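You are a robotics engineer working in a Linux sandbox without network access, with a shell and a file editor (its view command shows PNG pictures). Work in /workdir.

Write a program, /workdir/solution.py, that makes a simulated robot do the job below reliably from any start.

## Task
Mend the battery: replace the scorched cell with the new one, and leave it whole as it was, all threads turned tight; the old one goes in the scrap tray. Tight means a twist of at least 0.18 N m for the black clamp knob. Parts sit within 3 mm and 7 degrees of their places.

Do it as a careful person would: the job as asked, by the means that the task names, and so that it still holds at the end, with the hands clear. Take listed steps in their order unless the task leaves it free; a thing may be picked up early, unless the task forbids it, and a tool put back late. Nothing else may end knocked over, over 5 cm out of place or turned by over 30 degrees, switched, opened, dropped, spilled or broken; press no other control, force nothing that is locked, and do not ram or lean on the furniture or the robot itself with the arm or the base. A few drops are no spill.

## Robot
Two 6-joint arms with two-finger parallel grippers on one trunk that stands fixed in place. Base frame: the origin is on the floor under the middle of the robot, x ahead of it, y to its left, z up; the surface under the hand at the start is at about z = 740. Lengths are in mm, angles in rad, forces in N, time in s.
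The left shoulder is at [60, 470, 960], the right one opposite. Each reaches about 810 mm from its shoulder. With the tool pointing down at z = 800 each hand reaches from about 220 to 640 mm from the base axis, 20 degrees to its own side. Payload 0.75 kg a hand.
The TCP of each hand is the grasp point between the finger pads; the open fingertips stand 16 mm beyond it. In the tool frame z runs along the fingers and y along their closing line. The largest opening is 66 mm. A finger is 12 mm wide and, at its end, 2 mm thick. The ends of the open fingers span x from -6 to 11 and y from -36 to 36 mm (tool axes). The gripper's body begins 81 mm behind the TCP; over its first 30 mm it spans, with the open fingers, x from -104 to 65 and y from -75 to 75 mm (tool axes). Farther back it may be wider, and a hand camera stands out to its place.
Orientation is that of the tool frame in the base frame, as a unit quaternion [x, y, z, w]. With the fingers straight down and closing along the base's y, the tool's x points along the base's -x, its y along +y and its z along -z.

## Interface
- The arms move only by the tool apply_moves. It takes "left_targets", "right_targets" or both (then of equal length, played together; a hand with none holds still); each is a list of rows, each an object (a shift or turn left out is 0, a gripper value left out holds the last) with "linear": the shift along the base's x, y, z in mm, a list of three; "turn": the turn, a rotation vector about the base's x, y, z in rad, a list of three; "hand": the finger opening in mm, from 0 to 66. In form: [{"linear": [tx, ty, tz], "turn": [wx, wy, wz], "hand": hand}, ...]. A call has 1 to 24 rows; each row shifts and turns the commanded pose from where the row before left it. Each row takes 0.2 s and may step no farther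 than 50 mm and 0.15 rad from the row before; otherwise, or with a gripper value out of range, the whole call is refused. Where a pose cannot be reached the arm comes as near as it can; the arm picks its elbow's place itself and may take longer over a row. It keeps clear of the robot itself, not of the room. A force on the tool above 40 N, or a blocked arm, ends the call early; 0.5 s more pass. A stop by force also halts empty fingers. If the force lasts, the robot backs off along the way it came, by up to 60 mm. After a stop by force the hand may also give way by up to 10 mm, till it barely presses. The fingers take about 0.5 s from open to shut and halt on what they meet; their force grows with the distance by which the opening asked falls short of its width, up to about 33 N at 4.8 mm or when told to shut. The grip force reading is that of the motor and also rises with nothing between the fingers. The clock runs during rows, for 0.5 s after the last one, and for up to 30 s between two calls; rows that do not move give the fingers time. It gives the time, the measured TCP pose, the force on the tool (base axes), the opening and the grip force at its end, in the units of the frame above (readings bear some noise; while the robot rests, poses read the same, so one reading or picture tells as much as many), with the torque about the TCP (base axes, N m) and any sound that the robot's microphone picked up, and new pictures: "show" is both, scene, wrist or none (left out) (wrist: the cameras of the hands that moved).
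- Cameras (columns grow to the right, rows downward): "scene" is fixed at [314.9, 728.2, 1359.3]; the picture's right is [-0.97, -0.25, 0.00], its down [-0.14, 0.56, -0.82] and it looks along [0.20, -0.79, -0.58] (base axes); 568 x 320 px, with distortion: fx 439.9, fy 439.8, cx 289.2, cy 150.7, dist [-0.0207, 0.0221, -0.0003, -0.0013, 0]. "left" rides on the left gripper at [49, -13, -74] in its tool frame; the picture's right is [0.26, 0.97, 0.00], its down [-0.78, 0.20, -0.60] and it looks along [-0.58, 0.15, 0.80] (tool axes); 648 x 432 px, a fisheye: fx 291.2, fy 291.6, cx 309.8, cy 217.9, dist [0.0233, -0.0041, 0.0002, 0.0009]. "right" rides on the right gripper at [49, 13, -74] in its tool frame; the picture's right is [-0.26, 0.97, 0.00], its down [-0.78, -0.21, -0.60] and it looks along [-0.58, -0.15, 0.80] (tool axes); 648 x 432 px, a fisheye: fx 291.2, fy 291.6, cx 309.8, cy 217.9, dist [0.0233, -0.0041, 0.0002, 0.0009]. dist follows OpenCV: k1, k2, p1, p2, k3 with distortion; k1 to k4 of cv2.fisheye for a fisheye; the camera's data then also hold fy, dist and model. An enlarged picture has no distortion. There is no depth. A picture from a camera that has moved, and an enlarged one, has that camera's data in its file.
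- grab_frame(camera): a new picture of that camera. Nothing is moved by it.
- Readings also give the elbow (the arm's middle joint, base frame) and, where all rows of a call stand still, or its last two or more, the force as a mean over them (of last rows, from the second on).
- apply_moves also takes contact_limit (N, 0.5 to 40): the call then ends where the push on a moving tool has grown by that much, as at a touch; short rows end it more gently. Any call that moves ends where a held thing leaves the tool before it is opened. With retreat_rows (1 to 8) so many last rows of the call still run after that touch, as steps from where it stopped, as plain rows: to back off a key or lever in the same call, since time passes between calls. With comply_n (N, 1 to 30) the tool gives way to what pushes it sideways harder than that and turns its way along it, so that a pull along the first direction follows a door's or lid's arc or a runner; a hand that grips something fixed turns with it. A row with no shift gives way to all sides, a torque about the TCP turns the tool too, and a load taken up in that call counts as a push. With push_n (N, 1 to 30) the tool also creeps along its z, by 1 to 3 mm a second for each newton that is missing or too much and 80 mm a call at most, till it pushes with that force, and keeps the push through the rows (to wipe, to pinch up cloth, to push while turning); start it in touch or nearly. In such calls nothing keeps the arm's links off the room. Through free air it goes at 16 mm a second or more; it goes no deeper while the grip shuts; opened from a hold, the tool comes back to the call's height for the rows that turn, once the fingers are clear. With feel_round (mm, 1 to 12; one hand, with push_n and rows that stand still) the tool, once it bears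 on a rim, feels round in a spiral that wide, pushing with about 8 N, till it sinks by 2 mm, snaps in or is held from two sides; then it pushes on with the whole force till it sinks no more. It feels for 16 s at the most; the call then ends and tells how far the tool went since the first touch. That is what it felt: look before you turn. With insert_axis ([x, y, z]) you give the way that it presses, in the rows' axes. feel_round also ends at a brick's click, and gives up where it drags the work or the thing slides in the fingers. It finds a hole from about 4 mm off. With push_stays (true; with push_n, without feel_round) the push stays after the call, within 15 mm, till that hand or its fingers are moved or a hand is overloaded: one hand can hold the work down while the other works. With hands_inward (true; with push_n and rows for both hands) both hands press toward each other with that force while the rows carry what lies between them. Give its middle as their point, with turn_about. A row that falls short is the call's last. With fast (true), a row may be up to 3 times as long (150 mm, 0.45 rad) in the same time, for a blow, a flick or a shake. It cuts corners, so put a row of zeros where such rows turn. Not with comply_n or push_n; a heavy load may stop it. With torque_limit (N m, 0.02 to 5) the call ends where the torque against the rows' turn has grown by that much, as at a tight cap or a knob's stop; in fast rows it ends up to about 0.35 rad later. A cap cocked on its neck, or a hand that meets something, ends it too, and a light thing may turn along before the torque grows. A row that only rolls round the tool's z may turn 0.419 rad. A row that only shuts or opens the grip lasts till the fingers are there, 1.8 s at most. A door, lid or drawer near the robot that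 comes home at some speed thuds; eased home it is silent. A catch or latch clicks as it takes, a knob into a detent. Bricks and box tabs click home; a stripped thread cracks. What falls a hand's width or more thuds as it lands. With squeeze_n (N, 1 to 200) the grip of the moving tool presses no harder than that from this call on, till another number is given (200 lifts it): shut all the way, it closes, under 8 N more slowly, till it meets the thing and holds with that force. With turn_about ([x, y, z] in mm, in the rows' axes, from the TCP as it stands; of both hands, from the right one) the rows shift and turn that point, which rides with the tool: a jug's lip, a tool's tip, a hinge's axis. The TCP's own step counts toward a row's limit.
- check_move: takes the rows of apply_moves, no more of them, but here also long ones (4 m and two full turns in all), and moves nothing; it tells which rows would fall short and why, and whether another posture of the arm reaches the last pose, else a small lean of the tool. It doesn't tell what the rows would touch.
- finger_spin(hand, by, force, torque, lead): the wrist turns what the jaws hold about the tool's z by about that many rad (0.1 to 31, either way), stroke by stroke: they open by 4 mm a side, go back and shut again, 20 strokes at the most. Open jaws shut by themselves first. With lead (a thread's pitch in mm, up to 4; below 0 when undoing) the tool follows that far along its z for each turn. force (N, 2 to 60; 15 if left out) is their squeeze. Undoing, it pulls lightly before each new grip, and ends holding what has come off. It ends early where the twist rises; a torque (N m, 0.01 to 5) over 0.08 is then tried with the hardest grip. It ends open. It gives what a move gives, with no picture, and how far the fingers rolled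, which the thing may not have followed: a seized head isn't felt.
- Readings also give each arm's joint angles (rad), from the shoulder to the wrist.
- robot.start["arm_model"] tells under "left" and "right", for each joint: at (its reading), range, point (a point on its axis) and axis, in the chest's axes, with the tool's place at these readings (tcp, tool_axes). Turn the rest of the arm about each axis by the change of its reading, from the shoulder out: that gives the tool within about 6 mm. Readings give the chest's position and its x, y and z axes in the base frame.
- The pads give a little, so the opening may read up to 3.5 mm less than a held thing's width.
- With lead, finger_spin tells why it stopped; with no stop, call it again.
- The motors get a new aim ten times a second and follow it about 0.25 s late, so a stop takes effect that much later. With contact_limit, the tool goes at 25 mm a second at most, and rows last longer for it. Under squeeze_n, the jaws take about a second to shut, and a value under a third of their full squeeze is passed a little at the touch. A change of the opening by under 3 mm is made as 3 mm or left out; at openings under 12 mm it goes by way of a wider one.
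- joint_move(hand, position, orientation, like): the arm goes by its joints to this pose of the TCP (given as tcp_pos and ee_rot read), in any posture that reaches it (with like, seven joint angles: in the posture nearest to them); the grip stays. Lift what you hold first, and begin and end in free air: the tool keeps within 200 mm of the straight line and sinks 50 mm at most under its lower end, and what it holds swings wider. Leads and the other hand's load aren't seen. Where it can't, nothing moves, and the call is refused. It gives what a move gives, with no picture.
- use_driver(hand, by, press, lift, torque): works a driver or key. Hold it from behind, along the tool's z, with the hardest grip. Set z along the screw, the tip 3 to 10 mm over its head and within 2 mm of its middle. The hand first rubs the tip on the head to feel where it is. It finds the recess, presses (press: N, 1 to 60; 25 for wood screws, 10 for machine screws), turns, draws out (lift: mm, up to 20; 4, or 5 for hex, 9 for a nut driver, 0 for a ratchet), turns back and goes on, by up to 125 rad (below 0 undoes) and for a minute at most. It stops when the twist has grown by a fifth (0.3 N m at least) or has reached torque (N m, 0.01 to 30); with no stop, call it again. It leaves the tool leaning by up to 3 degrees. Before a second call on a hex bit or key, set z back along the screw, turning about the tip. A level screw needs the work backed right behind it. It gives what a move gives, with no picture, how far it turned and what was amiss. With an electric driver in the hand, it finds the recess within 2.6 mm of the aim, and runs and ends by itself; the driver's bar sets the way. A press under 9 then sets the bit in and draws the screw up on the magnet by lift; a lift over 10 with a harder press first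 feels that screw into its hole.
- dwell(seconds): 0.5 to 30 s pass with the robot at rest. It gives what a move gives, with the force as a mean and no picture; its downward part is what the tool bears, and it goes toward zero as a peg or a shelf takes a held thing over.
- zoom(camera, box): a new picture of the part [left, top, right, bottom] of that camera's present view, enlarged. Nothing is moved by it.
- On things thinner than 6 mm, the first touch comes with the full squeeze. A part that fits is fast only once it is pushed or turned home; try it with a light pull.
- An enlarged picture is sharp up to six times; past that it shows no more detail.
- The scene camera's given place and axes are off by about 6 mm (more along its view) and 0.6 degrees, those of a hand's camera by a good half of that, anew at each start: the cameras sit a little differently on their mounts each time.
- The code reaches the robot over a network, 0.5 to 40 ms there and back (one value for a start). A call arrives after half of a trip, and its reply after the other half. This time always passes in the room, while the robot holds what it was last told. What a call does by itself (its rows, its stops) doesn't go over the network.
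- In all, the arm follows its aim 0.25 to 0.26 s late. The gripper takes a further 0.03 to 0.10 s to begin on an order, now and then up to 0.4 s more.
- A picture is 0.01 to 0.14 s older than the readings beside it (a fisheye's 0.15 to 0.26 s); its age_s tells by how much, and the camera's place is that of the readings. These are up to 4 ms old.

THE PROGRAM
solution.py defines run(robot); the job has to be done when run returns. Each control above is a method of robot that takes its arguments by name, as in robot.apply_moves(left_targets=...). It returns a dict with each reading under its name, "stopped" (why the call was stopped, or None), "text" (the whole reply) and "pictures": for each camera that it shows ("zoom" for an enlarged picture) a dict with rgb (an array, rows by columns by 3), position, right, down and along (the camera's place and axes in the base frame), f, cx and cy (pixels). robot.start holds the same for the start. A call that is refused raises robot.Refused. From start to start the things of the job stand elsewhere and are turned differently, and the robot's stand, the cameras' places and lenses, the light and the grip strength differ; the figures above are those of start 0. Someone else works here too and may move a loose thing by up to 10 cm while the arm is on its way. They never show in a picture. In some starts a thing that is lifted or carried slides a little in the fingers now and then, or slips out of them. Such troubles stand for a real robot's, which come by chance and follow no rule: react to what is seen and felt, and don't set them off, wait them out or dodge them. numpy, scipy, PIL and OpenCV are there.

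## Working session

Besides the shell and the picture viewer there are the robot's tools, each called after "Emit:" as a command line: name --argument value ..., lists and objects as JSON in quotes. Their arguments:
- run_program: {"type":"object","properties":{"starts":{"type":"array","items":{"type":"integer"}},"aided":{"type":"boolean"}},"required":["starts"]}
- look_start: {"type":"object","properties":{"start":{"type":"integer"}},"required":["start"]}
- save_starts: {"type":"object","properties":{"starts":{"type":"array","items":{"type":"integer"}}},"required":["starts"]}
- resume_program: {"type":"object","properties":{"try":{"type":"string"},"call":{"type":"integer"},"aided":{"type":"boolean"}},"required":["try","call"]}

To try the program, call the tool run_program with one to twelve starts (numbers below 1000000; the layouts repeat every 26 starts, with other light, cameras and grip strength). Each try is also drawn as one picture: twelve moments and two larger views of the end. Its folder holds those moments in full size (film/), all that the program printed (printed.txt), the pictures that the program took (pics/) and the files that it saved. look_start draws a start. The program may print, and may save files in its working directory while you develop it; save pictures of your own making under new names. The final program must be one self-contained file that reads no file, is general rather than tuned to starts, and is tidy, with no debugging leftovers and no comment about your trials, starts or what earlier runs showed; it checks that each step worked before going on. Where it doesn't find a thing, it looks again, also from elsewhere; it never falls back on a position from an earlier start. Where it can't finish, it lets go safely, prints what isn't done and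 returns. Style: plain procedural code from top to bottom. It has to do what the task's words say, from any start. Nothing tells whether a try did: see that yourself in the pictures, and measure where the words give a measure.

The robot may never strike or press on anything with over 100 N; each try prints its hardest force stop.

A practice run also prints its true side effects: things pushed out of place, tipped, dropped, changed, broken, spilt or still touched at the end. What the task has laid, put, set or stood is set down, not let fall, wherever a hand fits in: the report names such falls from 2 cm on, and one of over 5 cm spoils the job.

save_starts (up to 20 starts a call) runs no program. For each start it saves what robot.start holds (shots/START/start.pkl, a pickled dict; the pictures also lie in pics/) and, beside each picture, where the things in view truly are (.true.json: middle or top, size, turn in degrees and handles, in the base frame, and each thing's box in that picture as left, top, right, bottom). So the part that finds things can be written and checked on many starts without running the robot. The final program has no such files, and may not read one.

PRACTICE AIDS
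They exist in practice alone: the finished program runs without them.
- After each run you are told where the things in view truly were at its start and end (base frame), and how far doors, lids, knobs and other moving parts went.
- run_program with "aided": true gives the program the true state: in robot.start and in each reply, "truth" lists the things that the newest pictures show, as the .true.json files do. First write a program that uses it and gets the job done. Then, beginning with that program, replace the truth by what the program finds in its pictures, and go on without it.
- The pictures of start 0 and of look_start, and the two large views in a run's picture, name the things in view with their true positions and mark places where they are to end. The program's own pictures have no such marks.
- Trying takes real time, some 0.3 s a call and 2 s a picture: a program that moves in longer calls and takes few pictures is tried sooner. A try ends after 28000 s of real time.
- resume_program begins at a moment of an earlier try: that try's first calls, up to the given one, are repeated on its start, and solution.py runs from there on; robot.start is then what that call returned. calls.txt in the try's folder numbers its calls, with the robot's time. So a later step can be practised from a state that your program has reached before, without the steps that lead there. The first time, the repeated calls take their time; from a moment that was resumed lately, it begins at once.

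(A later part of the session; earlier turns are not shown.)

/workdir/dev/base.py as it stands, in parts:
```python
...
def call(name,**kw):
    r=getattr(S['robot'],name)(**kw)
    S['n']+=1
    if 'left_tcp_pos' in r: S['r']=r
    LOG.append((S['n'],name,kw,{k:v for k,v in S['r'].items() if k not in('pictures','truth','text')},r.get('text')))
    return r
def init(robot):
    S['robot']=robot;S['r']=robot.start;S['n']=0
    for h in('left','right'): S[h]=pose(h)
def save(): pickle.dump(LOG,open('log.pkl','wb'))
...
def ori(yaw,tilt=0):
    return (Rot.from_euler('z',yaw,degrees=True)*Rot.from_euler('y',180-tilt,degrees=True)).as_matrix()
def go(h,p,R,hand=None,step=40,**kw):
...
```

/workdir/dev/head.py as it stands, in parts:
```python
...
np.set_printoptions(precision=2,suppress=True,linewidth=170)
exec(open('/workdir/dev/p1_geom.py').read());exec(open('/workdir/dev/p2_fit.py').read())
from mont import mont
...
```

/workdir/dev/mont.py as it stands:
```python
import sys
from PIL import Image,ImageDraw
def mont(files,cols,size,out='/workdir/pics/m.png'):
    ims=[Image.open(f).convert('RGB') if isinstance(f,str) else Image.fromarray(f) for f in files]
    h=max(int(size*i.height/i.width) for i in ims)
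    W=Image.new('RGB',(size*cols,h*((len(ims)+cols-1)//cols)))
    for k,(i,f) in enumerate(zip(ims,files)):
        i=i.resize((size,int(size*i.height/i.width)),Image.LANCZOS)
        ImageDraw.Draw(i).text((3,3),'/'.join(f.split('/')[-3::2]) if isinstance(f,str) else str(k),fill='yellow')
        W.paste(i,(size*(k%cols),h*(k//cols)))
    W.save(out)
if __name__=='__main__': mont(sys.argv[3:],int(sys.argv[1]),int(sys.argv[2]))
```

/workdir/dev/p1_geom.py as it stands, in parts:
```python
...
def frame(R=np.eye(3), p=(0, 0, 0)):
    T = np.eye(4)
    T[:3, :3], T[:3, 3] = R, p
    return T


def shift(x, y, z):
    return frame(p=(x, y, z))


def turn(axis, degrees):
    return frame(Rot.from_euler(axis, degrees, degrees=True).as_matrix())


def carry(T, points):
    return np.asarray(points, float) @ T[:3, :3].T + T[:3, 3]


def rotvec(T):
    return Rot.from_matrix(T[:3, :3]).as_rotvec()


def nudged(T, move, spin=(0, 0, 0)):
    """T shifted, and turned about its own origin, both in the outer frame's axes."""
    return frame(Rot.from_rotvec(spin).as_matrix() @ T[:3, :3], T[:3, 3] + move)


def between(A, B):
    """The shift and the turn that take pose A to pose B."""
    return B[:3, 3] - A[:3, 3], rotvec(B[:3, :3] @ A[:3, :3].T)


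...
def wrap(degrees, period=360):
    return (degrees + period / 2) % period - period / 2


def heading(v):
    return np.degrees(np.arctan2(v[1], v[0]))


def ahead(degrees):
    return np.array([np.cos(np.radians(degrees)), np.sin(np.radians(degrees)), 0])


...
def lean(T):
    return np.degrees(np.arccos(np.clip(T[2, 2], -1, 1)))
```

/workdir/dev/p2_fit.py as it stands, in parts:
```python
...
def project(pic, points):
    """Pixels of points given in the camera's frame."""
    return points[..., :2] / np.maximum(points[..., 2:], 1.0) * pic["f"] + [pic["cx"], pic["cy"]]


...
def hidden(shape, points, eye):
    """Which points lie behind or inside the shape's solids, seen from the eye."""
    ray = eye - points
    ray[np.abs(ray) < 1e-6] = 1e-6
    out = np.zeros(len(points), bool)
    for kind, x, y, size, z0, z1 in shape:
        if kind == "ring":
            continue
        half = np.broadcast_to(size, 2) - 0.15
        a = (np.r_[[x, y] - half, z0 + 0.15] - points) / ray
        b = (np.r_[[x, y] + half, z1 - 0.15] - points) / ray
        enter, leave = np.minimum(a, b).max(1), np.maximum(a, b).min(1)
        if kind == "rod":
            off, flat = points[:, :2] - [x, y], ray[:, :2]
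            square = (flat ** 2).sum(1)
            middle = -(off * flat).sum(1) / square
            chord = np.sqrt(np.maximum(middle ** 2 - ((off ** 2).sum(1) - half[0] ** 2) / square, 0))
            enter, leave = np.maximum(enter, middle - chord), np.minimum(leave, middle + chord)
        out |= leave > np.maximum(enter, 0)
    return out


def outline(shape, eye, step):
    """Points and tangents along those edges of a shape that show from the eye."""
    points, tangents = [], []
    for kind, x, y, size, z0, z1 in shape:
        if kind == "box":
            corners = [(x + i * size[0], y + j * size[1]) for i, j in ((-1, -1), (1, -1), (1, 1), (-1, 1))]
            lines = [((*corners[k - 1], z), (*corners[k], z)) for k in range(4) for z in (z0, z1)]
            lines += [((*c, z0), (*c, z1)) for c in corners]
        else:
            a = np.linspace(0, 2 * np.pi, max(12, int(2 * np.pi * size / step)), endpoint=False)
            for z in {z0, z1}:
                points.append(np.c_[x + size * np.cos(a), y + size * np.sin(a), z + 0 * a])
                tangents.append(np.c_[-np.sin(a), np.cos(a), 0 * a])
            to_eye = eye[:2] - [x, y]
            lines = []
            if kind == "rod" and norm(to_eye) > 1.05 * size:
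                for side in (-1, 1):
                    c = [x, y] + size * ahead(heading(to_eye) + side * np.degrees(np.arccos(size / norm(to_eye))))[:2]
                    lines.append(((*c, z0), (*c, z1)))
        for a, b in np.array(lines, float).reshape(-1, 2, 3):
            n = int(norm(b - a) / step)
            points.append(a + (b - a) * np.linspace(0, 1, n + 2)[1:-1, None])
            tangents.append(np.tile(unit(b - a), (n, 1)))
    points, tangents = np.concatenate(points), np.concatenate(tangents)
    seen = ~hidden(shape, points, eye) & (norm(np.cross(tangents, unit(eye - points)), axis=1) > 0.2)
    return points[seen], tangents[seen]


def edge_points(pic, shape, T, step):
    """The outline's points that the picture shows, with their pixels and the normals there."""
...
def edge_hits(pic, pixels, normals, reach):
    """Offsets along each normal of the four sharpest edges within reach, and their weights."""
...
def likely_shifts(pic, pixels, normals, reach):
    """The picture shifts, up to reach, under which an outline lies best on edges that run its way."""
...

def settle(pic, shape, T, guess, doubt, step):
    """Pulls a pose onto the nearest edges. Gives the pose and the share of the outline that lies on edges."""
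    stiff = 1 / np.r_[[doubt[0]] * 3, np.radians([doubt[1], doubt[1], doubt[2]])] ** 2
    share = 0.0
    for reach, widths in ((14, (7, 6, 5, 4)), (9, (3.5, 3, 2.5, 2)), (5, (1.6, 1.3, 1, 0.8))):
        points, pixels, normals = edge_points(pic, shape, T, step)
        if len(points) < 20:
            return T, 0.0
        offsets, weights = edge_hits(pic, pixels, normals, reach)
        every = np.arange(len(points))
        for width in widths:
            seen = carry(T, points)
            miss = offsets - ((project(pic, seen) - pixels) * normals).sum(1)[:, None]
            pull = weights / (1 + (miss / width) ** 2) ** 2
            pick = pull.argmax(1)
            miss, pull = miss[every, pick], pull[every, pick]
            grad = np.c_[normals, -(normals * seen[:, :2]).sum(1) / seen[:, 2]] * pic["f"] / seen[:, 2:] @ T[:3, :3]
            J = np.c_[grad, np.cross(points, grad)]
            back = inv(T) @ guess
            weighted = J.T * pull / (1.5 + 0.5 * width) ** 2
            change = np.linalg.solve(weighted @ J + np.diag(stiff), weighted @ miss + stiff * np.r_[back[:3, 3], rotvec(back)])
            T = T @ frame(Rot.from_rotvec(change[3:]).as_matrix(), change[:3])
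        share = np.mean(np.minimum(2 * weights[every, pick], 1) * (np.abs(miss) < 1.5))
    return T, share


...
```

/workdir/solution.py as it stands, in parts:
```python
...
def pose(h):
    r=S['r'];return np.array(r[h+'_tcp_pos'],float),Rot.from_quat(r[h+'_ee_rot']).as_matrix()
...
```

View /workdir/pics/m.png

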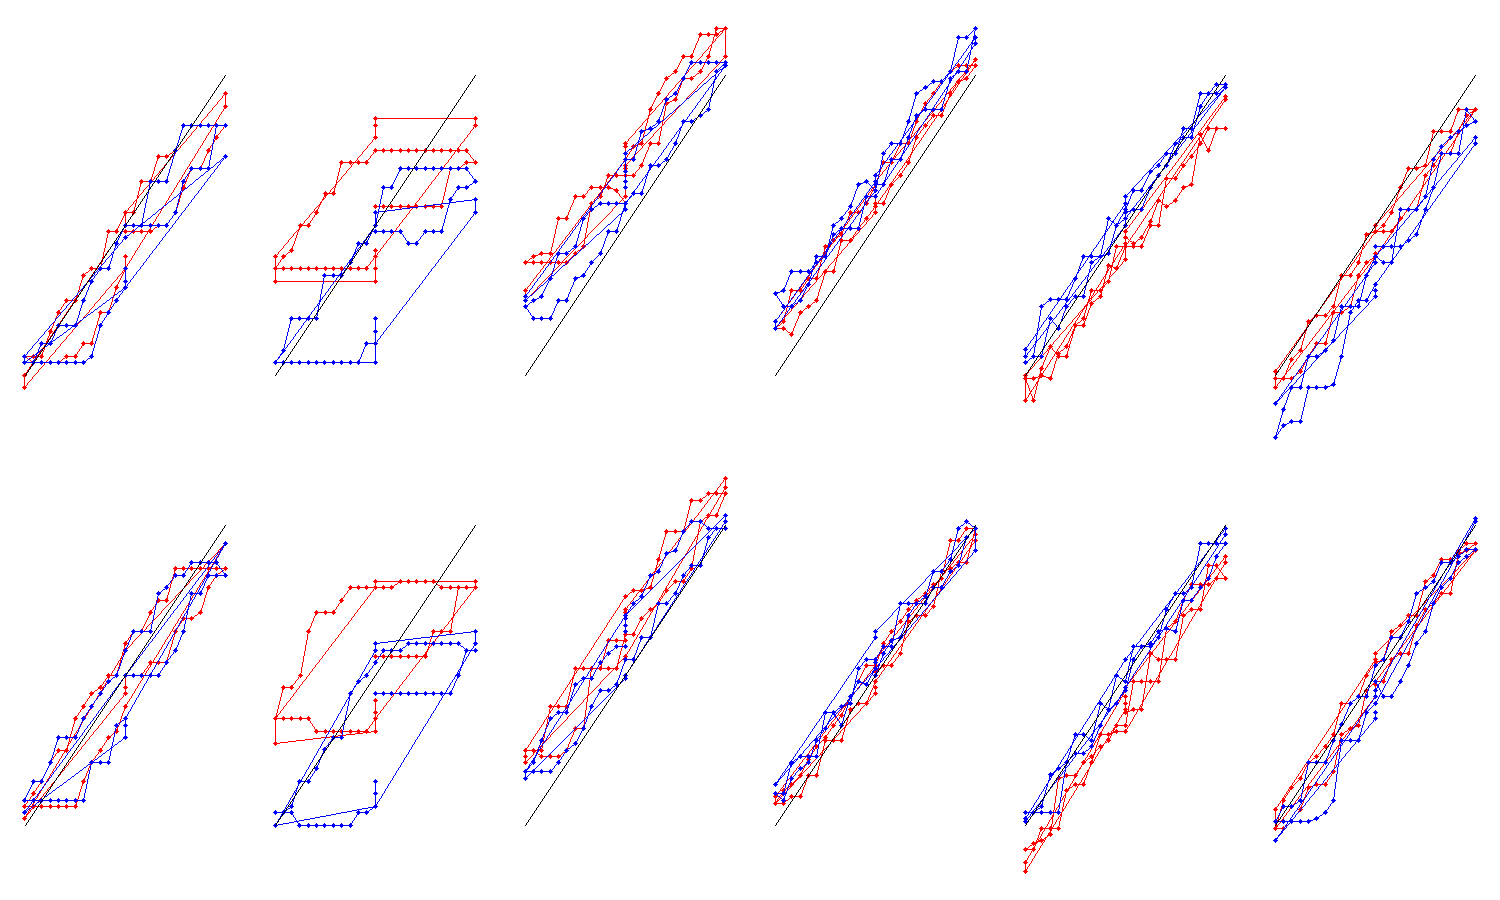

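```bash
cd /workdir; cat dev/base.py - > solution.py <<'E'
def run(robot):
    init(robot);h='left'
    go(h,[430,150,960],ori(-20,0));call('dwell',seconds=2)
    def mv(rows,**kw):
        r=call('apply_moves',left_targets=[{'linear':[0,0,z]} for z in rows],**kw);return r
    def show(r,tag):
        print(tag,r['t'],np.array(r[h+'_tcp_pos']),np.round(np.array(r[h+'_joint angles'])/.001534).astype(int)[[0,1,3,4,5,6]],r[h+'_wrist_force'])
    show(mv([-5]*4),'down')
    for k in range(4): show(call('dwell',seconds=.5),'dw')
    for sz,n in ((.02,1),(.1,1),(.3,1),(1,1),(.1,10),(.3,10)):
        for k in range(6): show(mv([-sz]*n),f'{sz}x{n}')
        for k in range(2): show(call('dwell',seconds=.5),'dw')
    save()
    print('\n'*3000)
E
```

```text
(no output)
```

Emit:
run_program --starts '[2]'

```text
start 2: the program ran to its end; ended at 69 s after 55 calls; force stops 0; side effects: none; picture: runs/006_start2/film.png
truly, at the start (base frame, mm): green cell middle [484.0, 119.0, 782.0], turned -90.0 degrees; green cell middle [456.0, 119.0, 782.0], turned -90.0 degrees; new cell middle [380.0, 131.0, 772.0], turned 32.0 degrees; blue contact lid middle [470.0, 105.0, 817.0], turned -90.0 degrees; black clamp knob middle [470.0, 105.0, 832.0], turned -90.0 degrees; scorched cell middle [456.0, 91.0, 782.0], turned -90.0 degrees; scrap top [352.0, -44.0, 744.0], turned 67.0 degrees; scrap tray middle [352.0, -44.0, 754.0], turned 67.0 degrees; battery case middle [470.0, 105.0, 790.0], turned -90.0 degrees; cell stand middle [490.0, 245.0, 750.0], turned -90.0 degrees; brass contact ring middle [520.0, -220.0, 744.0], turned -90.0 degrees; ball bearing middle [485.0, -285.0, 745.0], turned -90.0 degrees; blue blade fuse middle [468.0, 426.0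, 758.0], turned -90.0 degrees
truly, at the end (base frame, mm): green cell middle [484.0, 119.0, 782.0], turned -90.0 degrees; green cell middle [456.0, 119.0, 782.0], turned -90.0 degrees; new cell middle [380.0, 131.0, 772.0], turned 32.0 degrees; blue contact lid middle [470.0, 105.0, 817.0], turned -90.0 degrees; black clamp knob middle [470.0, 105.0, 832.0], turned -90.0 degrees; scorched cell middle [456.0, 91.0, 782.0], turned -90.0 degrees; scrap top [352.0, -44.0, 744.0], turned 67.0 degrees; battery case middle [470.0, 105.0, 790.0], turned -90.0 degrees; cell stand middle [490.0, 245.0, 750.0], turned -90.0 degrees; scrap tray middle [352.0, -44.0, 754.0], turned 67.0 degrees; blue blade fuse middle [468.0, 426.0, 758.0], turned -90.0 degrees; green terminal plug middle [520.0, 426.0, 757.0], turned -90.0 degrees; leaflet middle [773.0, 144.0, 873.0], turned -100.0 degrees; orange terminal plug middle [576.0, 426.0, 757.0], turned -90.0 degrees; red blade fuse middle [468.0, 478.0, 758.0], turned -90.0 degrees; green terminal plug middle [520.0, 478.0, 757.0], turned 90.0 degrees
```

```bash
cd /workdir; grep . runs/006_start2/printed.txt
```

```text
1 t 1.6 go [430. 150. 960.] err [-5.2  2.1 -3.6] [-0.07  0.94  0.08] F [-6.5, 5.5, -1.6] w 66.0 0.0 None
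down 5.4 [428.  149.4 942.3] [463 315 831   9 899 235] [0.6, 0.2, 3.2]
dw 6.4 [428.  149.4 942. ] [463 316 831   9 899 235] [1.3, -1.9, 2.5]
dw 7.4 [427.9 149.5 941.6] [463 316 831   9 899 235] [0.0, 0.3, 2.0]
dw 8.4 [427.8 149.6 941.4] [463 316 831   9 899 235] [0.3, -0.2, 0.7]
dw 9.4 [427.8 149.6 941.2] [463 316 832   9 899 235] [-0.1, 0.2, 2.1]
0.02x1 10.1 [428.  149.6 941.1] [463 316 832   9 899 235] [0.4, 0.0, 2.1]
0.02x1 10.8 [428.  149.6 941. ] [463 316 832   9 899 235] [0.3, 0.4, 1.7]
0.02x1 11.5 [427.9 149.7 940.8] [463 316 832   9 899 235] [-0.6, -0.8, 1.7]
0.02x1 12.2 [427.9 149.7 940.7] [463 316 832   9 899 235] [-0.5, 1.2, 0.6]
0.02x1 12.9 [427.9 149.8 940.6] [463 316 832   9 899 235] [-0.5, 0.2, 1.7]
0.02x1 13.6 [427.8 149.8 940.7] [463 317 832   9 899 235] [-0.7, 0.6, 1.7]
dw 14.6 [427.8 149.9 940.5] [463 317 832   9 899 235] [-1.3, 0.6, 1.0]
dw 15.6 [427.8 149.9 940.4] [463 317 832   9 899 235] [-1.3, 0.8, 0.3]
0.1x1 16.3 [427.8 149.9 940.3] [463 317 832   9 898 235] [0.7, -0.7, 1.5]
0.1x1 17.1 [427.8 150.  940.2] [463 317 833   9 898 235] [0.7, 0.5, 1.9]
0.1x1 17.8 [427.8 149.8 939.8] [463 317 833   9 898 235] [-0.3, -1.0, 2.0]
0.1x1 18.5 [427.7 149.9 939.7] [463 317 833   9 898 235] [0.3, -1.3, 1.0]
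0.1x1 19.2 [427.7 149.9 939.6] [463 317 833   9 898 235] [-2.9, 1.6, 1.4]
0.1x1 19.9 [428.  149.7 939.5] [463 317 833   9 896 235] [1.4, -1.2, 2.7]
dw 20.9 [427.9 149.8 939.3] [463 317 833   9 896 235] [0.9, -1.0, 0.9]
dw 21.9 [427.8 150.1 939.2] [463 317 834   9 896 235] [0.3, -0.8, 2.2]
0.3x1 22.6 [427.7 150.1 939.1] [463 317 834   9 896 235] [0.1, 0.2, 1.5]
0.3x1 23.3 [427.7 150.2 939. ] [463 317 834   9 896 235] [0.7, -1.0, 0.6]
0.3x1 24.0 [428.  150.  938.8] [463 319 834   9 896 235] [1.7, -1.3, 2.2]
0.3x1 24.7 [427.9 150.1 938.7] [463 319 834   9 896 235] [-1.0, -0.2, 2.0]
0.3x1 25.4 [427.9 150.2 938.6] [463 319 834   9 896 235] [0.3, -0.8, 1.4]
0.3x1 26.2 [427.9 150.2 938.4] [463 319 834   9 896 235] [0.4, -0.6, 1.6]
dw 27.2 [427.9 150.3 938.3] [463 319 835   9 896 235] [0.6, -1.4, 2.8]
dw 28.2 [428.  150.3 938.1] [463 319 835   9 894 235] [-0.7, -0.6, 2.0]
1x1 28.9 [428.1 150.1 937.7] [463 319 835   9 894 235] [0.1, -1.1, 2.2]
1x1 29.6 [428.5 149.8 937.5] [463 319 835   9 892 235] [2.3, -0.7, 2.4]
1x1 30.3 [428.3 150.  936.3] [463 319 838   9 889 235] [1.1, -0.7, 1.9]
1x1 31.0 [428.1 150.3 934.9] [462 319 841   9 885 235] [0.8, -1.8, 2.1]
1x1 31.7 [428.6 149.9 934.2] [462 319 842   9 884 235] [-0.4, -0.5, 3.0]
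1x1 32.4 [428.5 149.9 933. ] [462 321 842   9 883 235] [-0.6, 0.6, 2.1]
dw 33.4 [428.4 150.  932.8] [462 321 842   9 883 235] [-1.0, -0.4, 2.0]
dw 34.4 [428.4 150.  932.6] [462 321 842   9 883 235] [-1.4, 0.8, 1.3]
0.1x10 36.9 [428.8 150.  932.3] [462 322 843   9 882 233] [-0.3, -0.2, 2.7]
0.1x10 39.5 [428.6 150.5 930.4] [462 322 847   9 879 233] [-0.9, -0.2, 1.5]
0.1x10 42.0 [428.9 150.4 930. ] [462 322 847   9 877 233] [-0.3, 0.2, 1.1]
0.1x10 44.5 [428.8 150.4 929.3] [462 323 847   9 876 233] [0.1, -0.2, 2.3]
0.1x10 47.0 [428.  150.8 927.4] [462 323 851   9 874 233] [-2.6, 1.7, 2.0]
0.1x10 49.5 [428.5 150.5 926.9] [462 323 852   9 872 233] [0.1, 0.0, 1.5]
dw 50.5 [428.5 150.5 926.7] [462 323 852   9 872 233] [-0.2, 0.6, 1.4]
dw 51.5 [428.5 150.6 926.5] [462 324 852   9 872 233] [-0.8, 0.5, 1.4]
0.3x10 54.0 [429.1 150.3 924.4] [462 325 855  10 866 233] [0.6, -1.2, 1.6]
0.3x10 56.5 [429.  150.3 920.5] [462 329 857  10 862 233] [-0.5, 1.3, 1.5]
0.3x10 59.0 [428.9 150.4 917.7] [462 329 862  10 855 233] [1.6, -1.2, 2.4]
0.3x10 61.5 [429.3 150.4 915.9] [462 330 864  10 850 233] [1.6, -0.1, 3.1]
0.3x10 64.1 [429.2 150.3 912.3] [462 333 868  10 846 233] [-1.2, 0.2, 1.2]
0.3x10 66.6 [429.2 150.3 910.3] [461 333 872  10 840 233] [0.3, -0.8, 2.1]
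dw 67.6 [429.1 150.4 910.1] [461 334 872  10 840 232] [0.1, -1.3, 2.3]
dw 68.6 [429.  150.4 909.8] [461 334 873  10 840 232] [0.9, -0.1, 2.6]
```

```bash
cd /workdir; cat > dev/p0_head.py <<'E'
"""Mends the battery: knob off, lid off, scorched cell to the scrap tray, new cell in, lid on, knob tight.

Lengths are in mm. Poses are 4 x 4 matrices in a frame that is level with the table and pinned to the battery.
The arms' readings are corrected by fitting the parts' shapes to the pictures of the hand cameras.
"""
from itertools import product

import cv2
import numpy as np
from numpy.linalg import inv, norm
from scipy.spatial.transform import Rotation as Rot

HANDS = ("left", "right")
TABLE = 740.0
UP = np.array([0, 0, 1.0])

# A shape is a list of (kind, x, y, half sizes or radius, foot, top). Rings and lines are edges without a body.
CASE_TOP, CELL_SEAT, LID_SEAT, KNOB_SEAT, ROD_TOP = 29.5, 10.0, 70.0, 84.0, 95.0
SOCKETS = [(-14, -14), (-14, 14), (14, -14), (14, 14)]
CASE = [("box", 0, 0, (38.1, 58.1), 0.3, 5.6), ("box", 0, 0, (35, 35), 5.6, 18), ("box", 0, 0, (28, 28), 18, CASE_TOP),
        ("rod", 0, 0, 3, CASE_TOP, ROD_TOP)]
CELL = [("rod", 0, 0, 9.15, 0, 64.5)]
LID = [("box", 0, 0, (28, 28), 0, 14)]
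KNOB = [("rod", 0, 0, 14, 5.4, 14.8)]

# Half the dead band that friction leaves in each joint (rad).
PLAY = np.array([4, 10, 8, 4, 3, 4]) / 1000
# Parts of a hand camera's picture to enlarge.
CLOSE, WIDE = [165, 20, 455, 310], [95, 0, 525, 400]

STATE, ARMS, THINGS = {}, {}, {}


E
python3 - <<'E'
s=open('/workdir/dev/p2_fit.py').read()
s=s[:s.index('def settle(')]
s=s.replace('if kind == "ring":\n            continue','if kind in ("ring", "line"):\n            continue')
s=s.replace('''        if kind == "box":
            corners''','''        if kind == "line":
            lines = [((x[0], y[0], z0), (x[1], y[1], z1))]
        elif kind == "box":
            corners''')
s+='''def pose_step(pic, T, points, normals, miss, weights, guess, doubt):
    """One least-squares step that moves the points' pixels by miss along the normals, held back by the guess."""
    stiff = 1 / np.r_[[doubt[0]] * 3, np.radians([doubt[1], doubt[1], doubt[2]])] ** 2
    seen = carry(T, points)
    grad = np.c_[normals, -(normals * seen[:, :2]).sum(1) / seen[:, 2]] * pic["f"] / seen[:, 2:] @ T[:3, :3]
    J = np.c_[grad, np.cross(points, grad)]
    back = inv(T) @ guess
    change = np.linalg.solve(J.T * weights @ J + np.diag(stiff),
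                             J.T * weights @ miss + stiff * np.r_[back[:3, 3], rotvec(back)])
    return T @ frame(Rot.from_rotvec(change[3:]).as_matrix(), change[:3])


def settle(pic, shape, T, guess, doubt, step):
    """Pulls a pose onto the nearest edges. Gives the pose and the share of the outline that lies on edges."""
    share = 0.0
    for reach, widths in ((12, (6, 5, 4)), (8, (3.5, 3, 2.5, 2)), (5, (1.6, 1.3, 1, 0.8))):
        points, pixels, normals = edge_points(pic, shape, T, step)
        if len(points) < 20:
            return T, 0.0
        offsets, weights = edge_hits(pic, pixels, normals, reach)
        every = np.arange(len(points))
        for width in widths:
            miss = offsets - ((project(pic, carry(T, points)) - pixels) * normals).sum(1)[:, None]
            pull = weights / (1 + (miss / width) ** 2) ** 2
            pick = pull.argmax(1)
            miss = miss[every, pick]
            T = pose_step(pic, T, points, normals, miss, pull[every, pick] / (1.5 + width / 2) ** 2, guess, doubt)
        share = np.mean(np.minimum(2 * weights[every, pick], 1) / (1 + (miss / 1.5) ** 4))
    return T, share


def fit(pic, shape, guess, reach, doubt):
    """A shape's pose in the camera's frame, and how well it fits.

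    reach is how far to search (mm); doubt is that of the guess: place (mm), lean and turn (degrees).
    The upper and the lower half of the outline are also sought apart, which finds a lean.
    """
    scale = pic["f"] / max(guess[2, 3], 50)
    step = max(4 / scale, 0.8)
    points, pixels, normals = edge_points(pic, shape, guess, step)
    if len(points) < 20:
        return guess, 0.0
    moves = [(m, m) for m in [np.zeros(2), *likely_shifts(pic, pixels, normals, reach * scale)]]
    upper = points[:, 2] > (points[:, 2].min() + points[:, 2].max()) / 2
    if np.ptp(points[:, 2]) > 35 and min(upper.sum(), (~upper).sum()) > 15:
        moves += product(*[likely_shifts(pic, pixels[half], normals[half], reach * scale) for half in (upper, ~upper)])
    best, best_merit = (guess, 0.0), -1.0
    twice, axes = np.repeat(points, 2, 0), np.tile(np.eye(2), (len(points), 1))
    for high, low in moves:
        T, aim = guess, pixels + np.where(upper[:, None], high, low)
        for _ in range(2):
            miss = (aim - project(pic, carry(T, points))).ravel()
            T = pose_step(pic, T, twice, axes, miss, np.full(len(miss), 1 / len(points)), guess, doubt)
        T, share = settle(pic, shape, T, guess, doubt, step)
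        off = inv(guess) @ T
        surprise = np.r_[off[:3, 3] / doubt[0], np.degrees(rotvec(off)) / [doubt[1], doubt[1], doubt[2]]]
        merit = share - 0.003 * (surprise ** 2).sum()
        if merit > best_merit:
            best, best_merit = (T, share), merit
    return best


'''
open('/workdir/dev/p2_fit.py','w').write(s)
E
cat > dev/p3_arm.py <<'E'
# ---------------------------------------------------------------- moving the arms

def act(control, **arguments):
    reply = getattr(STATE["robot"], control)(**arguments)
    if "left_tcp_pos" in reply:
        STATE["now"] = reply
    return reply


def opening(hand):
    return STATE["now"][hand + "_width"]


def read_pose(hand):
    now = STATE["now"]
    return frame(Rot.from_quat(now[hand + "_ee_rot"]).as_matrix(), now[hand + "_tcp_pos"])


def arm_plane(hand, T):
    """Axes that turn with the arm about its base; the readings' errors are nearly fixed in them."""
    return turn("z", heading(T[:3, 3] - ARMS[hand]["shoulder"]))[:3, :3]


def tool(hand):
    """The tool's true pose: its reading, corrected by what the camera last showed."""
    T = read_pose(hand)
    plane = arm_plane(hand, T)
    return nudged(T, plane @ ARMS[hand]["error"][0], plane @ ARMS[hand]["error"][1])


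def correct(hand, true):
    T = read_pose(hand)
    ARMS[hand]["error"] = np.array(between(T, true)) @ arm_plane(hand, T)


def set_up_arm(hand):
    start = STATE["robot"].start
    model, camera = start["arm_model"][hand], start["pictures"][hand]
    points = np.array(model["point"]) + start["chest position"]
    links = [points[1], points[3], points[5], np.add(model["tcp"], start["chest position"])]
    ARMS[hand] = {"model": model, "points": points, "shoulder": points[1], "links": norm(np.diff(links, axis=0), axis=1),
                  "mount": inv(read_pose(hand)) @ camera_pose(camera), "error": np.zeros((2, 3)),
                  "slack": np.zeros(6), "holds": None, "grip": None}


def camera_pose(pic):
    return frame(Rot.from_matrix(np.c_[pic["right"], pic["down"], pic["along"]]).as_matrix(), pic["position"])


def joints(hand):
    return np.array(STATE["now"][hand + "_joint angles"])


def jacobian(hand):
    model, tip = ARMS[hand]["model"], read_pose(hand)[:3, 3]
    T, columns = np.eye(4), []
    for axis, point, angle in zip(np.array(model["axis"]), ARMS[hand]["points"], joints(hand) - model["at"]):
        if axis.any():
            way = T[:3, :3] @ axis
            columns.append(np.r_[np.cross(way, tip - carry(T, point)), way])
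            R = Rot.from_rotvec(axis * angle).as_matrix()
            T = T @ frame(R, point - R @ point)
    return np.array(columns).T


def play_rows(hand, steps, width=None, **options):
    """Runs rows of shift and turn, and keeps track of where each joint stands in its dead band."""
    arm = ARMS[hand]
    for first in range(0, len(steps), 24):
        part = np.array(steps[first:first + 24], float)
        rows = [{"linear": step[:3].tolist(), "turn": step[3:].tolist()} for step in part]
        if width is not None:
            rows[0]["hand"] = float(width)
        before = read_pose(hand)
        reply = act("apply_moves", **{hand + "_targets": rows}, **options)
        to_joints = np.linalg.pinv(jacobian(hand))
        for step in part:
            arm["slack"] = np.clip(arm["slack"] + to_joints @ step, -PLAY, PLAY)
        if np.abs(part[:, :3]).sum() < 40:
            moved = to_joints @ np.concatenate(between(before, read_pose(hand)))
            arm["slack"] = np.where(np.abs(moved) > 0.005, np.sign(moved) * PLAY, 0.85 * arm["slack"])
        if reply["stopped"]:
            return reply["stopped"]
    return None


def split(step, pace):
    """A shift and turn cut into rows no longer than pace."""
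    count = int(np.ceil(max(norm(step[:3]) / pace, norm(step[3:]) / min(pace / 200, 0.14), 1e-6)))
    return [step / count] * count


def steer(hand, goal, pace=1.5, loose=1.0):
    """One move toward a pose. It takes up the joints' dead bands and spares the stiff joints a needless reversal."""
    want, J, slack = np.concatenate(between(tool(hand), goal)), jacobian(hand), ARMS[hand]["slack"]
    weight = 1 / np.array([0.2, 0.2, loose, 0.008, 0.008, 0.008])
    best = None
    for free in product((0, 1), repeat=3):
        A = J * weight[:, None] * np.r_[free, 1, 1, 1]
        change = np.linalg.solve(A.T @ A + np.eye(6) * 25, A.T @ (want * weight))
        take_up = (np.sign(change) * PLAY - slack) * np.clip(np.abs(change) / 0.002, 0, 0.75)
        cost = ((A @ change - want * weight) ** 2).sum() + 0.2 * sum(free) + 100 * np.abs(take_up[:3]).sum()
        if best is None or cost < best[0]:
            best = cost, change, take_up
    return play_rows(hand, split(J @ best[2], max(pace, 2)) + split(J @ best[1], pace))


def go_exactly(hand, goal, within=0.4, loose=1.0):
    """Steers until the tool rests at a nearby pose: within so many mm sideways and loose mm in height."""
    for _ in range(9):
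        move, spin = between(tool(hand), goal)
        if norm(move[:2]) < within and abs(move[2]) < 1.3 * loose and norm(spin) < 0.01 + within / 100:
            return True
        steer(hand, goal, np.clip(max(norm(move), 200 * norm(spin)) / 6, 1, 8), loose)
    return False


def blend(hand, A, B, share):
    """A pose between two others, turning the way round that the wrist allows."""
    yaws = [heading(T[:3, 1]) - 90 for T in (A, B)]
    outward = [heading(T[:3, 3] - ARMS[hand]["shoulder"]) for T in (A, B)]
    yaws = [out + wrap(yaw - out) for yaw, out in zip(yaws, outward)]
    first, last = [turn("z", -yaw) @ frame(T[:3, :3]) for yaw, T in zip(yaws, (A, B))]
    T = turn("z", yaws[0] + share * (yaws[1] - yaws[0])) @ nudged(first, 0, share * between(first, last)[1])
    return frame(T[:3, :3], A[:3, 3] + share * (B[:3, 3] - A[:3, 3]))


def path_through(hand, poses, pace):
    path = [poses[0]]
    for A, B in zip(poses, poses[1:]):
        half = np.concatenate(between(A, blend(hand, A, B, 0.5)))
        count = len(split(2.1 * half, pace))
        path += [blend(hand, A, B, (k + 1) / count) for k in range(count)]
    return path


def sweep(hand, poses, pace=25, width=None):
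    """A plain move through free air."""
    path = path_through(hand, [tool(hand), *poses], pace)
    steps = [row for A, B in zip(path, path[1:]) for row in split(np.concatenate(between(A, B)), 45)]
    return play_rows(hand, steps[:-1] + [steps[-1] * share for share in (0.6, 0.3, 0.1)], width)


def set_fingers(hand, width, **options):
    play_rows(hand, [np.zeros(6)] * 3, width, **options)


def pointing(yaw, tilt=0):
    """The tool pointing down and, by tilt, toward yaw; its fingers close level."""
    return turn("z", yaw) @ turn("y", 180 - tilt)


E
cat > dev/p4_look.py <<'E'
# ---------------------------------------------------------------- looking

def finger_section(width, side, z):
    """The corners of a finger's cross-section at z in the tool's frame: near inner, far inner, near outer, far outer."""
    back = 16 - z
    return [(x, side * (width / 2 + y), z) for y in (0.105 * back, 1.37 + 0.467 * back)
            for x in (8.32 + 0.185 * back, -1.52 - 0.361 * back)]


def finger_edges(width):
    edges = []
    for side in (-1, 1):
        tip, root = finger_section(width, side, 16), finger_section(width, side, -6)
        for a, b in ((tip[0], tip[1]), (tip[0], tip[1]), (tip[1], root[1]), (tip[2], root[2])):
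            edges.append(("line", (a[0], b[0]), (a[1], b[1]), 0, a[2], b[2]))
    return edges


def corners(shape):
    """Points whose hull is the shape's."""
    points = []
    for kind, x, y, size, z0, z1 in shape:
        if kind == "box":
            points += product((x - size[0], x + size[0]), (y - size[1], y + size[1]), (z0, z1))
        elif kind == "rod":
            points += [ahead(a) * size + (x, y, z) for a in range(0, 360, 24) for z in (z0, z1)]
    return np.array(points, float)


def shade(pic, points, grow=0):
    """The pixels that the hull of these points covers."""
    mask = np.zeros(pic["rgb"].shape[:2], np.uint8)
    seen = carry(inv(pic["pose"]), points)
    if seen[:, 2].max() > 5:
        hull = cv2.convexHull(np.clip(project(pic, seen), -20000, 20000).round().astype(np.int32))
        cv2.fillConvexPoly(mask, hull, 1)
        if grow:
            cv2.polylines(mask, [hull], True, 1, 2 * int(grow))
    return mask > 0


def snap(hand, box=CLOSE):
    """An enlarged picture of a hand's camera, with the camera's true pose and the part that the gripper hides."""
    pic = dict(act("zoom", camera=hand, box=box)["pictures"]["zoom"])
    pic["rgb"] = np.asarray(pic["rgb"])
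    pic["tone"] = cv2.GaussianBlur((255 * ((pic["rgb"] + 8.0) / 263) ** 0.6).astype(np.float32), (0, 0), 0.8)
    pic["hand"], pic["pose"] = hand, tool(hand) @ ARMS[hand]["mount"]
    width = opening(hand)
    pic["fingers"] = shade(pic, carry(tool(hand), list(product((-120, 0), (-90, 90), (-75, -66)))))
    for side in (-1, 1):
        finger = finger_section(width, side, 16) + finger_section(width, side, -70)
        knuckle = list(product((0, 27), (side * (width / 2 + 6), side * 110), (-38, -66)))
        pic["fingers"] |= shade(pic, carry(tool(hand), finger), 6) | shade(pic, carry(tool(hand), knuckle), 6)
    pic["blind"] = pic["fingers"]
    return pic


def calibrate(hand):
    """Finds where the camera sits on the gripper from how it sees the open fingers. Gives how well they fitted."""
    pic = snap(hand)
    pic["blind"] = np.zeros_like(pic["blind"])
    T, share = fit(pic, finger_edges(opening(hand)), inv(ARMS[hand]["mount"]), 10, (5, 0.15, 0.15))
    if share > 0.7:
        ARMS[hand]["mount"] = inv(T)
    return share


E
cat > dev/dbg.py <<'E'

# ---- dev
import pickle
from PIL import Image
np.set_printoptions(precision=2,suppress=True,linewidth=170)
DBG={'n':0,'fits':[]}
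_act=act
def act(control,**a):
    r=_act(control,**a);DBG['n']+=1
    if control=='zoom': r['pictures']['zoom']['n']=DBG['n']
    ex=[l for l in r['text'].split('\n') if not l.startswith(('left_','right_','chest','t:','left joints','right joints'))]
    if control not in('zoom',) and (ex or r['stopped']): print('   #',DBG['n'],control,r['stopped'],ex)
    return r
_fit=fit
def fit(pic,shape,guess,reach,doubt):
    T,s=_fit(pic,shape,guess,reach,doubt)
    off=inv(guess)@T
    print('   fit',DBG['n'],shape[0][0],len(shape),round(s,2),off[:3,3],np.degrees(rotvec(off)))
    im=(255*(pic['rgb']/255.)**0.7).astype(np.uint8);im[pic['blind'],0]=np.minimum(im[pic['blind'],0],200)+40
    for TT,col in((guess,(255,0,255)),(T,(255,255,0))):
        for u in edge_points(pic,shape,TT,max(1.5,5*TT[2,3]/pic['f'])*(2 if TT is guess else 1))[1]: cv2.circle(im,tuple(np.round(u*16).astype(int)),10,col,-1,cv2.LINE_AA,4)
    k=len(DBG['fits']);Image.fromarray(im).save(f"fit_{DBG['n']:03d}_{k:02d}.jpg",quality=88)
    DBG['fits'].append(dict(n=DBG['n'],png=cv2.imencode('.png',pic['rgb'])[1],blind=np.packbits(pic['blind']),f=pic['f'],cx=pic['cx'],cy=pic['cy'],pose=pic['pose'],hand=pic['hand'],shape=shape,guess=guess,reach=reach,doubt=doubt,T=T,s=s,read=read_pose(pic['hand']),q=joints(pic['hand']),mount=ARMS[pic['hand']]['mount'],w=opening(pic['hand'])))
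    return T,s
def st(h,tag='',ref=None):
    T=tool(h);n=STATE['now']
    if ref is None: ref=THINGS['case']['pose'] if 'case' in THINGS else np.eye(4)
    U=inv(ref)@T
    print(DBG['n'],'t',n['t'],tag,U[:3,3],'z-axis deg',np.degrees(U[:2,2]),'yaw',round(heading(U[:3,1])-90,1),'F',n[h+'_wrist_force'],'M',n[h+'_moment'],'w',n[h+'_width'],n[h+'_finger_force'])
_ge=go_exactly
def go_exactly(hand,goal,*a,**k):
    n=DBG['n'];ok=_ge(hand,goal,*a,**k);m,s=between(tool(hand),goal);print('   exact',DBG['n'],ok,DBG['n']-n,'calls',m,np.degrees(s));return ok
_run=run
def run(robot):
    try: _run(robot)
    except Exception:
        import traceback;print(traceback.format_exc())
    pickle.dump(DBG['fits'],open('fits.pkl','wb'));print('\n'*3000)
E
cat > dev/x1.py <<'E'
def moved(shape,x,y,z): return [(k,a+x,b+y,s,z0+z,z1+z) for k,a,b,s,z0,z1 in shape]
def anchor(h,shape,reach,doubt,first=False,pic=None):
    pic=pic or snap(h);B=THINGS['case']['pose']
    T,s=fit(pic,shape,inv(pic['pose'])@B,reach,doubt)
    if s>.5:
        correct(h,B@inv(T)@inv(ARMS[h]['mount']));pic['pose']=B@inv(T)
    print('   error',ARMS[h]['error'][0],np.degrees(ARMS[h]['error'][1]));return pic
def run(robot):
    STATE.update(robot=robot,now=robot.start)
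    for h in HANDS: set_up_arm(h)
    h='left'
    c=[t['centre'] for t in robot.start['truth'] if t['name']=='black clamp knob'][0]
    B=shift(c[0],c[1],740);THINGS['case']={'pose':B}
    cells=[p for x,y in SOCKETS for p in moved(CELL,x,y,CELL_SEAT)]+[('ring',x,y,9.5,CASE_TOP,CASE_TOP) for x,y in SOCKETS]
    full=CASE+cells+moved(LID,0,0,70)+moved(KNOB,0,0,84)
    sweep('right',[shift(300,-380,1050)@pointing(0)])
    sweep(h,[shift(330,300,900)@pointing(0)])
    m=ARMS[h]['mount'];calibrate(h);print('mount',between(m,ARMS[h]['mount']))
    sweep(h,[B@shift(-50,50,135)@pointing(-45,20)]);act('dwell',seconds=.5)
    anchor(h,full,35,(15,4,4))
    for yaw in (45,-135,-45):
        go=B@shift(0,0,130)@pointing(yaw)
        sweep(h,[nudged(go,[0,0,12])]);go_exactly(h,go,1,3);anchor(h,full,8,(3,.7,.7))
    go_exactly(h,B@shift(0,0,106)@pointing(-45));anchor(h,full,5,(2,.5,.5))
    go_exactly(h,B@shift(0,0,103)@pointing(-45));st(h,'at knob')
    set_fingers(h,36);set_fingers(h,0,squeeze_n=15);st(h,'shut');anchor(h,full,5,(2,.5,.5));st(h)
    set_fingers(h,0,squeeze_n=200);st(h,'shut')
    for k in range(4):
        r=act('finger_spin',hand=h,by=-15,force=30,lead=-1.0);st(h,'spun')
        anchor(h,full[:-1],8,(3,.7,.7));st(h)
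        if opening(h)<30: break
    act('zoom',camera='scene',box=[240,150,330,240])
    go_exactly(h,nudged(tool(h),[0,0,15]),1,2);st(h,'lifted')
    pic=anchor(h,full[:-1],8,(3,.7,.7))
    act('zoom',camera='scene',box=[240,150,330,240])
E
cat dev/p[0-4]_*.py dev/x1.py dev/dbg.py > solution.py
```

```text
(no output)
```

Emit:
run_program --starts '[2]' --aided true

```text
start 2: the program ran to its end; ended at 269 s after 53 calls; force stops 0; side effects: pk knob is still touched; picture: runs/007_start2/film.png
truly, at the start (base frame, mm): green cell middle [484.0, 119.0, 782.0], turned -90.0 degrees; green cell middle [456.0, 119.0, 782.0], turned -90.0 degrees; new cell middle [380.0, 131.0, 772.0], turned 32.0 degrees; blue contact lid middle [470.0, 105.0, 817.0], turned -90.0 degrees; black clamp knob middle [470.0, 105.0, 832.0], turned -90.0 degrees; scorched cell middle [456.0, 91.0, 782.0], turned -90.0 degrees; scrap top [352.0, -44.0, 744.0], turned 67.0 degrees; scrap tray middle [352.0, -44.0, 754.0], turned 67.0 degrees; battery case middle [470.0, 105.0, 790.0], turned -90.0 degrees; cell stand middle [490.0, 245.0, 750.0], turned -90.0 degrees; brass contact ring middle [520.0, -220.0, 744.0], turned -90.0 degrees; ball bearing middle [485.0, -285.0, 745.0], turned -90.0 degrees; blue blade fuse middle [468.0, 426.0, 758.0], turned -90.0 degrees
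truly, at the end (base frame, mm): green cell middle [484.0, 119.0, 799.0], turned -90.0 degrees; green cell middle [483.0, 91.0, 800.0], turned -90.0 degrees; green cell middle [456.0, 120.0, 799.0], turned -92.0 degrees; new cell middle [380.0, 131.0, 772.0], turned 32.0 degrees; blue contact lid middle [469.0, 106.0, 834.0], turned -91.0 degrees; black clamp knob middle [470.0, 106.0, 850.0], turned 60.0 degrees; scorched cell middle [455.0, 92.0, 799.0], turned -90.0 degrees; scrap top [352.0, -44.0, 744.0], turned 67.0 degrees; battery case middle [470.0, 105.0, 807.0], turned -91.0 degrees; cell stand middle [490.0, 245.0, 750.0], turned -90.0 degrees; scrap tray middle [352.0, -44.0, 754.0], turned 67.0 degrees; leaflet middle [773.0, 144.0, 873.0], turned -100.0 degrees; green terminal plug middle [520.0, 426.0, 757.0], turned -90.0 degrees; brass contact ring middle [520.0, -220.0, 744.0], turned -90.0 degrees; orange terminal plug middle [576.0, 426.0, 757.0], turned -90.0 degrees; ball bearing middle [485.0, -355.0, 745.0], turned -90.0 degrees
```

```bash
cd /workdir; grep . runs/007_start2/printed.txt; ls runs/007_start2 runs/007_start2/pics | grep -v json | tr '\n' ' '
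```

```text
   fit 3 line 8 0.97 [1.95 1.98 3.78] [ 0.06 -0.02 -0.1 ]
mount (array([-1.96, -1.98, -3.78]), array([-0.,  0.,  0.]))
   fit 6 box 14 0.87 [-0.32  0.18 -0.15] [-1.22  1.23  1.26]
   error [ 0.25 -2.07  0.23] [ 1.72 -0.13 -1.26]
   exact 8 True 1 calls [-0.32  0.32  2.17] [-0.16 -0.06 -0.15]
   fit 9 box 14 0.79 [-1.74 -0.42 -0.82] [-0.47 -0.29 -0.6 ]
   error [ 2.45 -0.96  1.03] [ 1.88  0.41 -0.67]
   exact 16 True 5 calls [ 0.4   0.04 -1.53] [ 0.08  0.31 -0.37]
   fit 17 box 14 0.8 [-0.79 -1.    1.24] [0.2  0.36 0.17]
   error [ 1.47  0.11 -0.21] [ 1.98  0.   -0.84]
   exact 21 True 3 calls [ 0.03 -0.6  -0.69] [-0.24 -0.19 -0.12]
   fit 22 box 14 0.84 [1.19 0.69 0.04] [ 0.3  -0.35 -0.06]
   error [ 1.17 -0.15 -0.24] [ 1.52  0.06 -0.78]
   exact 31 False 9 calls [ 1.02 -0.51  0.24] [-0.19  0.06  0.09]
   fit 32 box 14 0.78 [ 0.17 -0.54  0.14] [-0.57  0.12  0.1 ]
   error [ 1.22 -0.78 -0.37] [ 2.02  0.35 -0.88]
   exact 36 True 4 calls [-0.19 -0.3  -1.13] [0.56 0.36 0.05]
36 t 61.8 at knob [  0.19   0.3  104.13] z-axis deg [ 0.36 -0.56] yaw -45.1 F [1.5, -0.9, -1.6] M [0.0, -0.05, -0.05] w 66.0 0.0
38 t 64.6 shut [  1.19  -1.1  104.73] z-axis deg [ 0.5  -1.12] yaw -45.1 F [6.3, -6.7, -0.7] M [0.17, 0.11, 0.08] w 26.5 12.1
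   fit 39 box 14 0.84 [ 0.38 -0.31 -0.25] [ 0.14  0.18 -0.09]
   error [ 0.31 -0.84 -0.12] [ 2.05  0.13 -0.79]
39 t 64.6  [  0.48  -0.54 104.98] z-axis deg [ 0.69 -1.26] yaw -45.0 F [6.3, -6.7, -0.7] M [0.17, 0.11, 0.08] w 26.5 12.1
40 t 66.0 shut [  0.28  -0.14 105.18] z-axis deg [ 0.63 -1.11] yaw -45.0 F [1.4, -1.6, -0.2] M [-0.05, 0.05, 0.06] w 26.3 31.9
   # 41 finger_spin None ['fingers rolled: -3.124', 'strokes: 5']
41 t 136.2 spun [  1.78  -1.74 104.98] z-axis deg [ 1.5 -3.1] yaw -255.8 F [0.2, 0.3, 0.0] M [0.04, 0.1, 0.0] w 66.0 0.0
   fit 42 box 13 0.81 [-0.44  2.    0.41] [ 1.25 -0.26  0.2 ]
   error [ 0.81 -0.03 -0.49] [ 0.94 -0.52 -0.98]
42 t 136.2  [  2.69  -1.46 104.61] z-axis deg [ 1.22 -4.35] yaw -256.0 F [0.2, 0.3, 0.0] M [0.04, 0.1, 0.0] w 66.0 0.0
   # 43 finger_spin None ['fingers rolled: -5.096', 'strokes: 4']
43 t 207.1 spun [  3.19   1.24 101.51] z-axis deg [ 1.1  -4.28] yaw -242.6 F [2.8, -1.3, 0.0] M [-0.06, 0.01, 0.01] w 66.0 0.0
   fit 44 box 13 0.69 [ 0.02  0.03 -0.08] [ 0.11  0.2  -0.12]
   error [ 0.42 -0.14 -0.4 ] [ 0.99 -0.74 -0.86]
44 t 207.1  [  2.82   1.42 101.6 ] z-axis deg [ 1.31 -4.39] yaw -242.4 F [2.8, -1.3, 0.0] M [-0.06, 0.01, 0.01] w 66.0 0.0
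   # 45 finger_spin the arm has no room for the strokes ['fingers rolled: -0.663', 'strokes: 3', 'stopped: the arm has no room for the strokes']
45 t 260.6 spun [  2.92  -1.69 101.9 ] z-axis deg [ 0.74 -5.42] yaw -226.3 F [-2.5, 2.3, 0.9] M [-0.17, -0.19, -0.1] w 25.5 33.5
   fit 46 box 13 0.52 [-0.61  0.04 -0.14] [-0.6  -0.5   0.44]
   error [ 2.29 -0.01 -0.31] [ 1.1   0.04 -1.3 ]
46 t 260.6  [  4.41  -2.83 101.99] z-axis deg [ 0.2  -4.83] yaw -226.7 F [-2.5, 2.3, 0.9] M [-0.17, -0.19, -0.1] w 25.5 33.5
   exact 51 True 4 calls [-0.2 -0.4 -1.4] [-0.08 -0.46  0.12]
51 t 268.5 lifted [  4.61  -2.43 118.39] z-axis deg [-0.27 -4.74] yaw -226.8 F [4.1, -2.9, -6.9] M [-0.06, -0.04, 0.07] w 25.5 33.7
   fit 52 box 13 0.52 [-0.38 -0.49 -0.32] [ 0.12  0.11 -0.36]
   error [1.9  0.67 0.02] [ 1.09 -0.13 -0.94]
runs/007_start2: calls.txt film film.png fit_003_00.jpg fit_006_01.jpg fit_009_02.jpg fit_017_03.jpg fit_022_04.jpg fit_032_05.jpg fit_039_06.jpg fit_042_07.jpg fit_044_08.jpg fit_046_09.jpg fit_052_10.jpg fits.pkl pics printed.txt solution.py  runs/007_start2/pics: 000_left.png 000_right.png 000_scene.png 004_zoom.png 007_zoom.png 011_zoom.png 021_zoom.png 028_zoom.png 040_zoom.png 049_zoom.png 053_zoom.png 056_zoom.png 059_zoom.png 060_zoom.png 065_zoom.png 066_zoom.png 
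```

```bash
cd /workdir; R=runs/007_start2; python3 dev/mont.py 3 520 $R/fit_003_00.jpg $R/fit_032_05.jpg $R/fit_039_06.jpg $R/fit_052_10.jpg $R/pics/060_zoom.png $R/pics/066_zoom.png
python3 - <<'E'
s=open('dev/dbg.py').read()
s=s.replace("import pickle\n","import pickle,time\nT0=time.time()\n").replace("print(DBG['n'],'t',n['t'],tag","print(DBG['n'],'t',n['t'],'real',round(time.time()-T0),tag")
open('dev/dbg.py','w').write(s)
s=open('dev/x1.py').read()
s=s[:s.index("    for yaw in (45")]
s+='''    st(h,'looked')
    print({k:v for k,v in robot.check_move(left_targets=[{'linear':[300,0,0]}]).items() if k not in('pictures','truth')})
    go=B@shift(0,0,130)@pointing(-170)
    sweep(h,[nudged(go,[0,0,8])]);go_exactly(h,go,1,3);anchor(h,full,8,(3,.7,.7));st(h,'above')
    print('cmd z',np.degrees(CMD[h][:2,2]),'read z',np.degrees(read_pose(h)[:2,2]),CMD[h][:3,3]-read_pose(h)[:3,3])
    for sgn in (1,-1):
        for k in range(4):
            play_rows(h,[np.r_[0,0,0,-sgn*CMD[h][:3,2]*.375]]*3);st(h,'free')
    go=B@shift(0,0,103)@pointing(-170)
    set_fingers(h,44)
    for k in range(9):
        if k in (0,3,6): go_exactly(h,nudged(go,[0,0,k*.7]),.8,1)
        st(h,'ready')
        w=np.r_[0,0,0,-CMD[h][:3,2]*.41]
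        play_rows(h,[0*w]+[w]*11,0);st(h,'turned')
        play_rows(h,[0*w]+[-w]*11,44);st(h,'back')
        pic=anchor(h,full[:-1],6,(3,.7,.7))
        T,s=fit(pic,KNOB,inv(pic['pose'])@B@shift(0,0,84+.7*k),4,(3,.5,.01));print('KNOB',(inv(B)@pic['pose']@T)[:3,3])
        act('zoom',camera='scene',box=[250,160,300,210])
CMD={}
_pr=play_rows
def play_rows(hand,steps,width=None,**o):
    if hand not in CMD: CMD[hand]=read_pose(hand)
    for s in steps: CMD[hand]=nudged(CMD[hand],s[:3],s[3:])
    return _pr(hand,steps,width,**o)
_st=steer
def steer(hand,goal,*a):
    J=np.linalg.pinv(jacobian(hand));b=read_pose(hand);c=CMD[hand];sl=ARMS[hand]['slack'];w=np.concatenate(between(tool(hand),goal))
    r=_st(hand,goal,*a)
    f=lambda v:np.round(v*1000).astype(int)
    print('      err',w[:3].round(1),'want',f(J@w),'slack',f(sl),'cmd',f(J@np.concatenate(between(c,CMD[hand]))),'got',f(J@np.concatenate(between(b,read_pose(hand)))))
    return r
'''
open('dev/x1.py','w').write(s)
E
cat dev/p[0-4]_*.py dev/x1.py dev/dbg.py > solution.py
```

```text
(no output)
```

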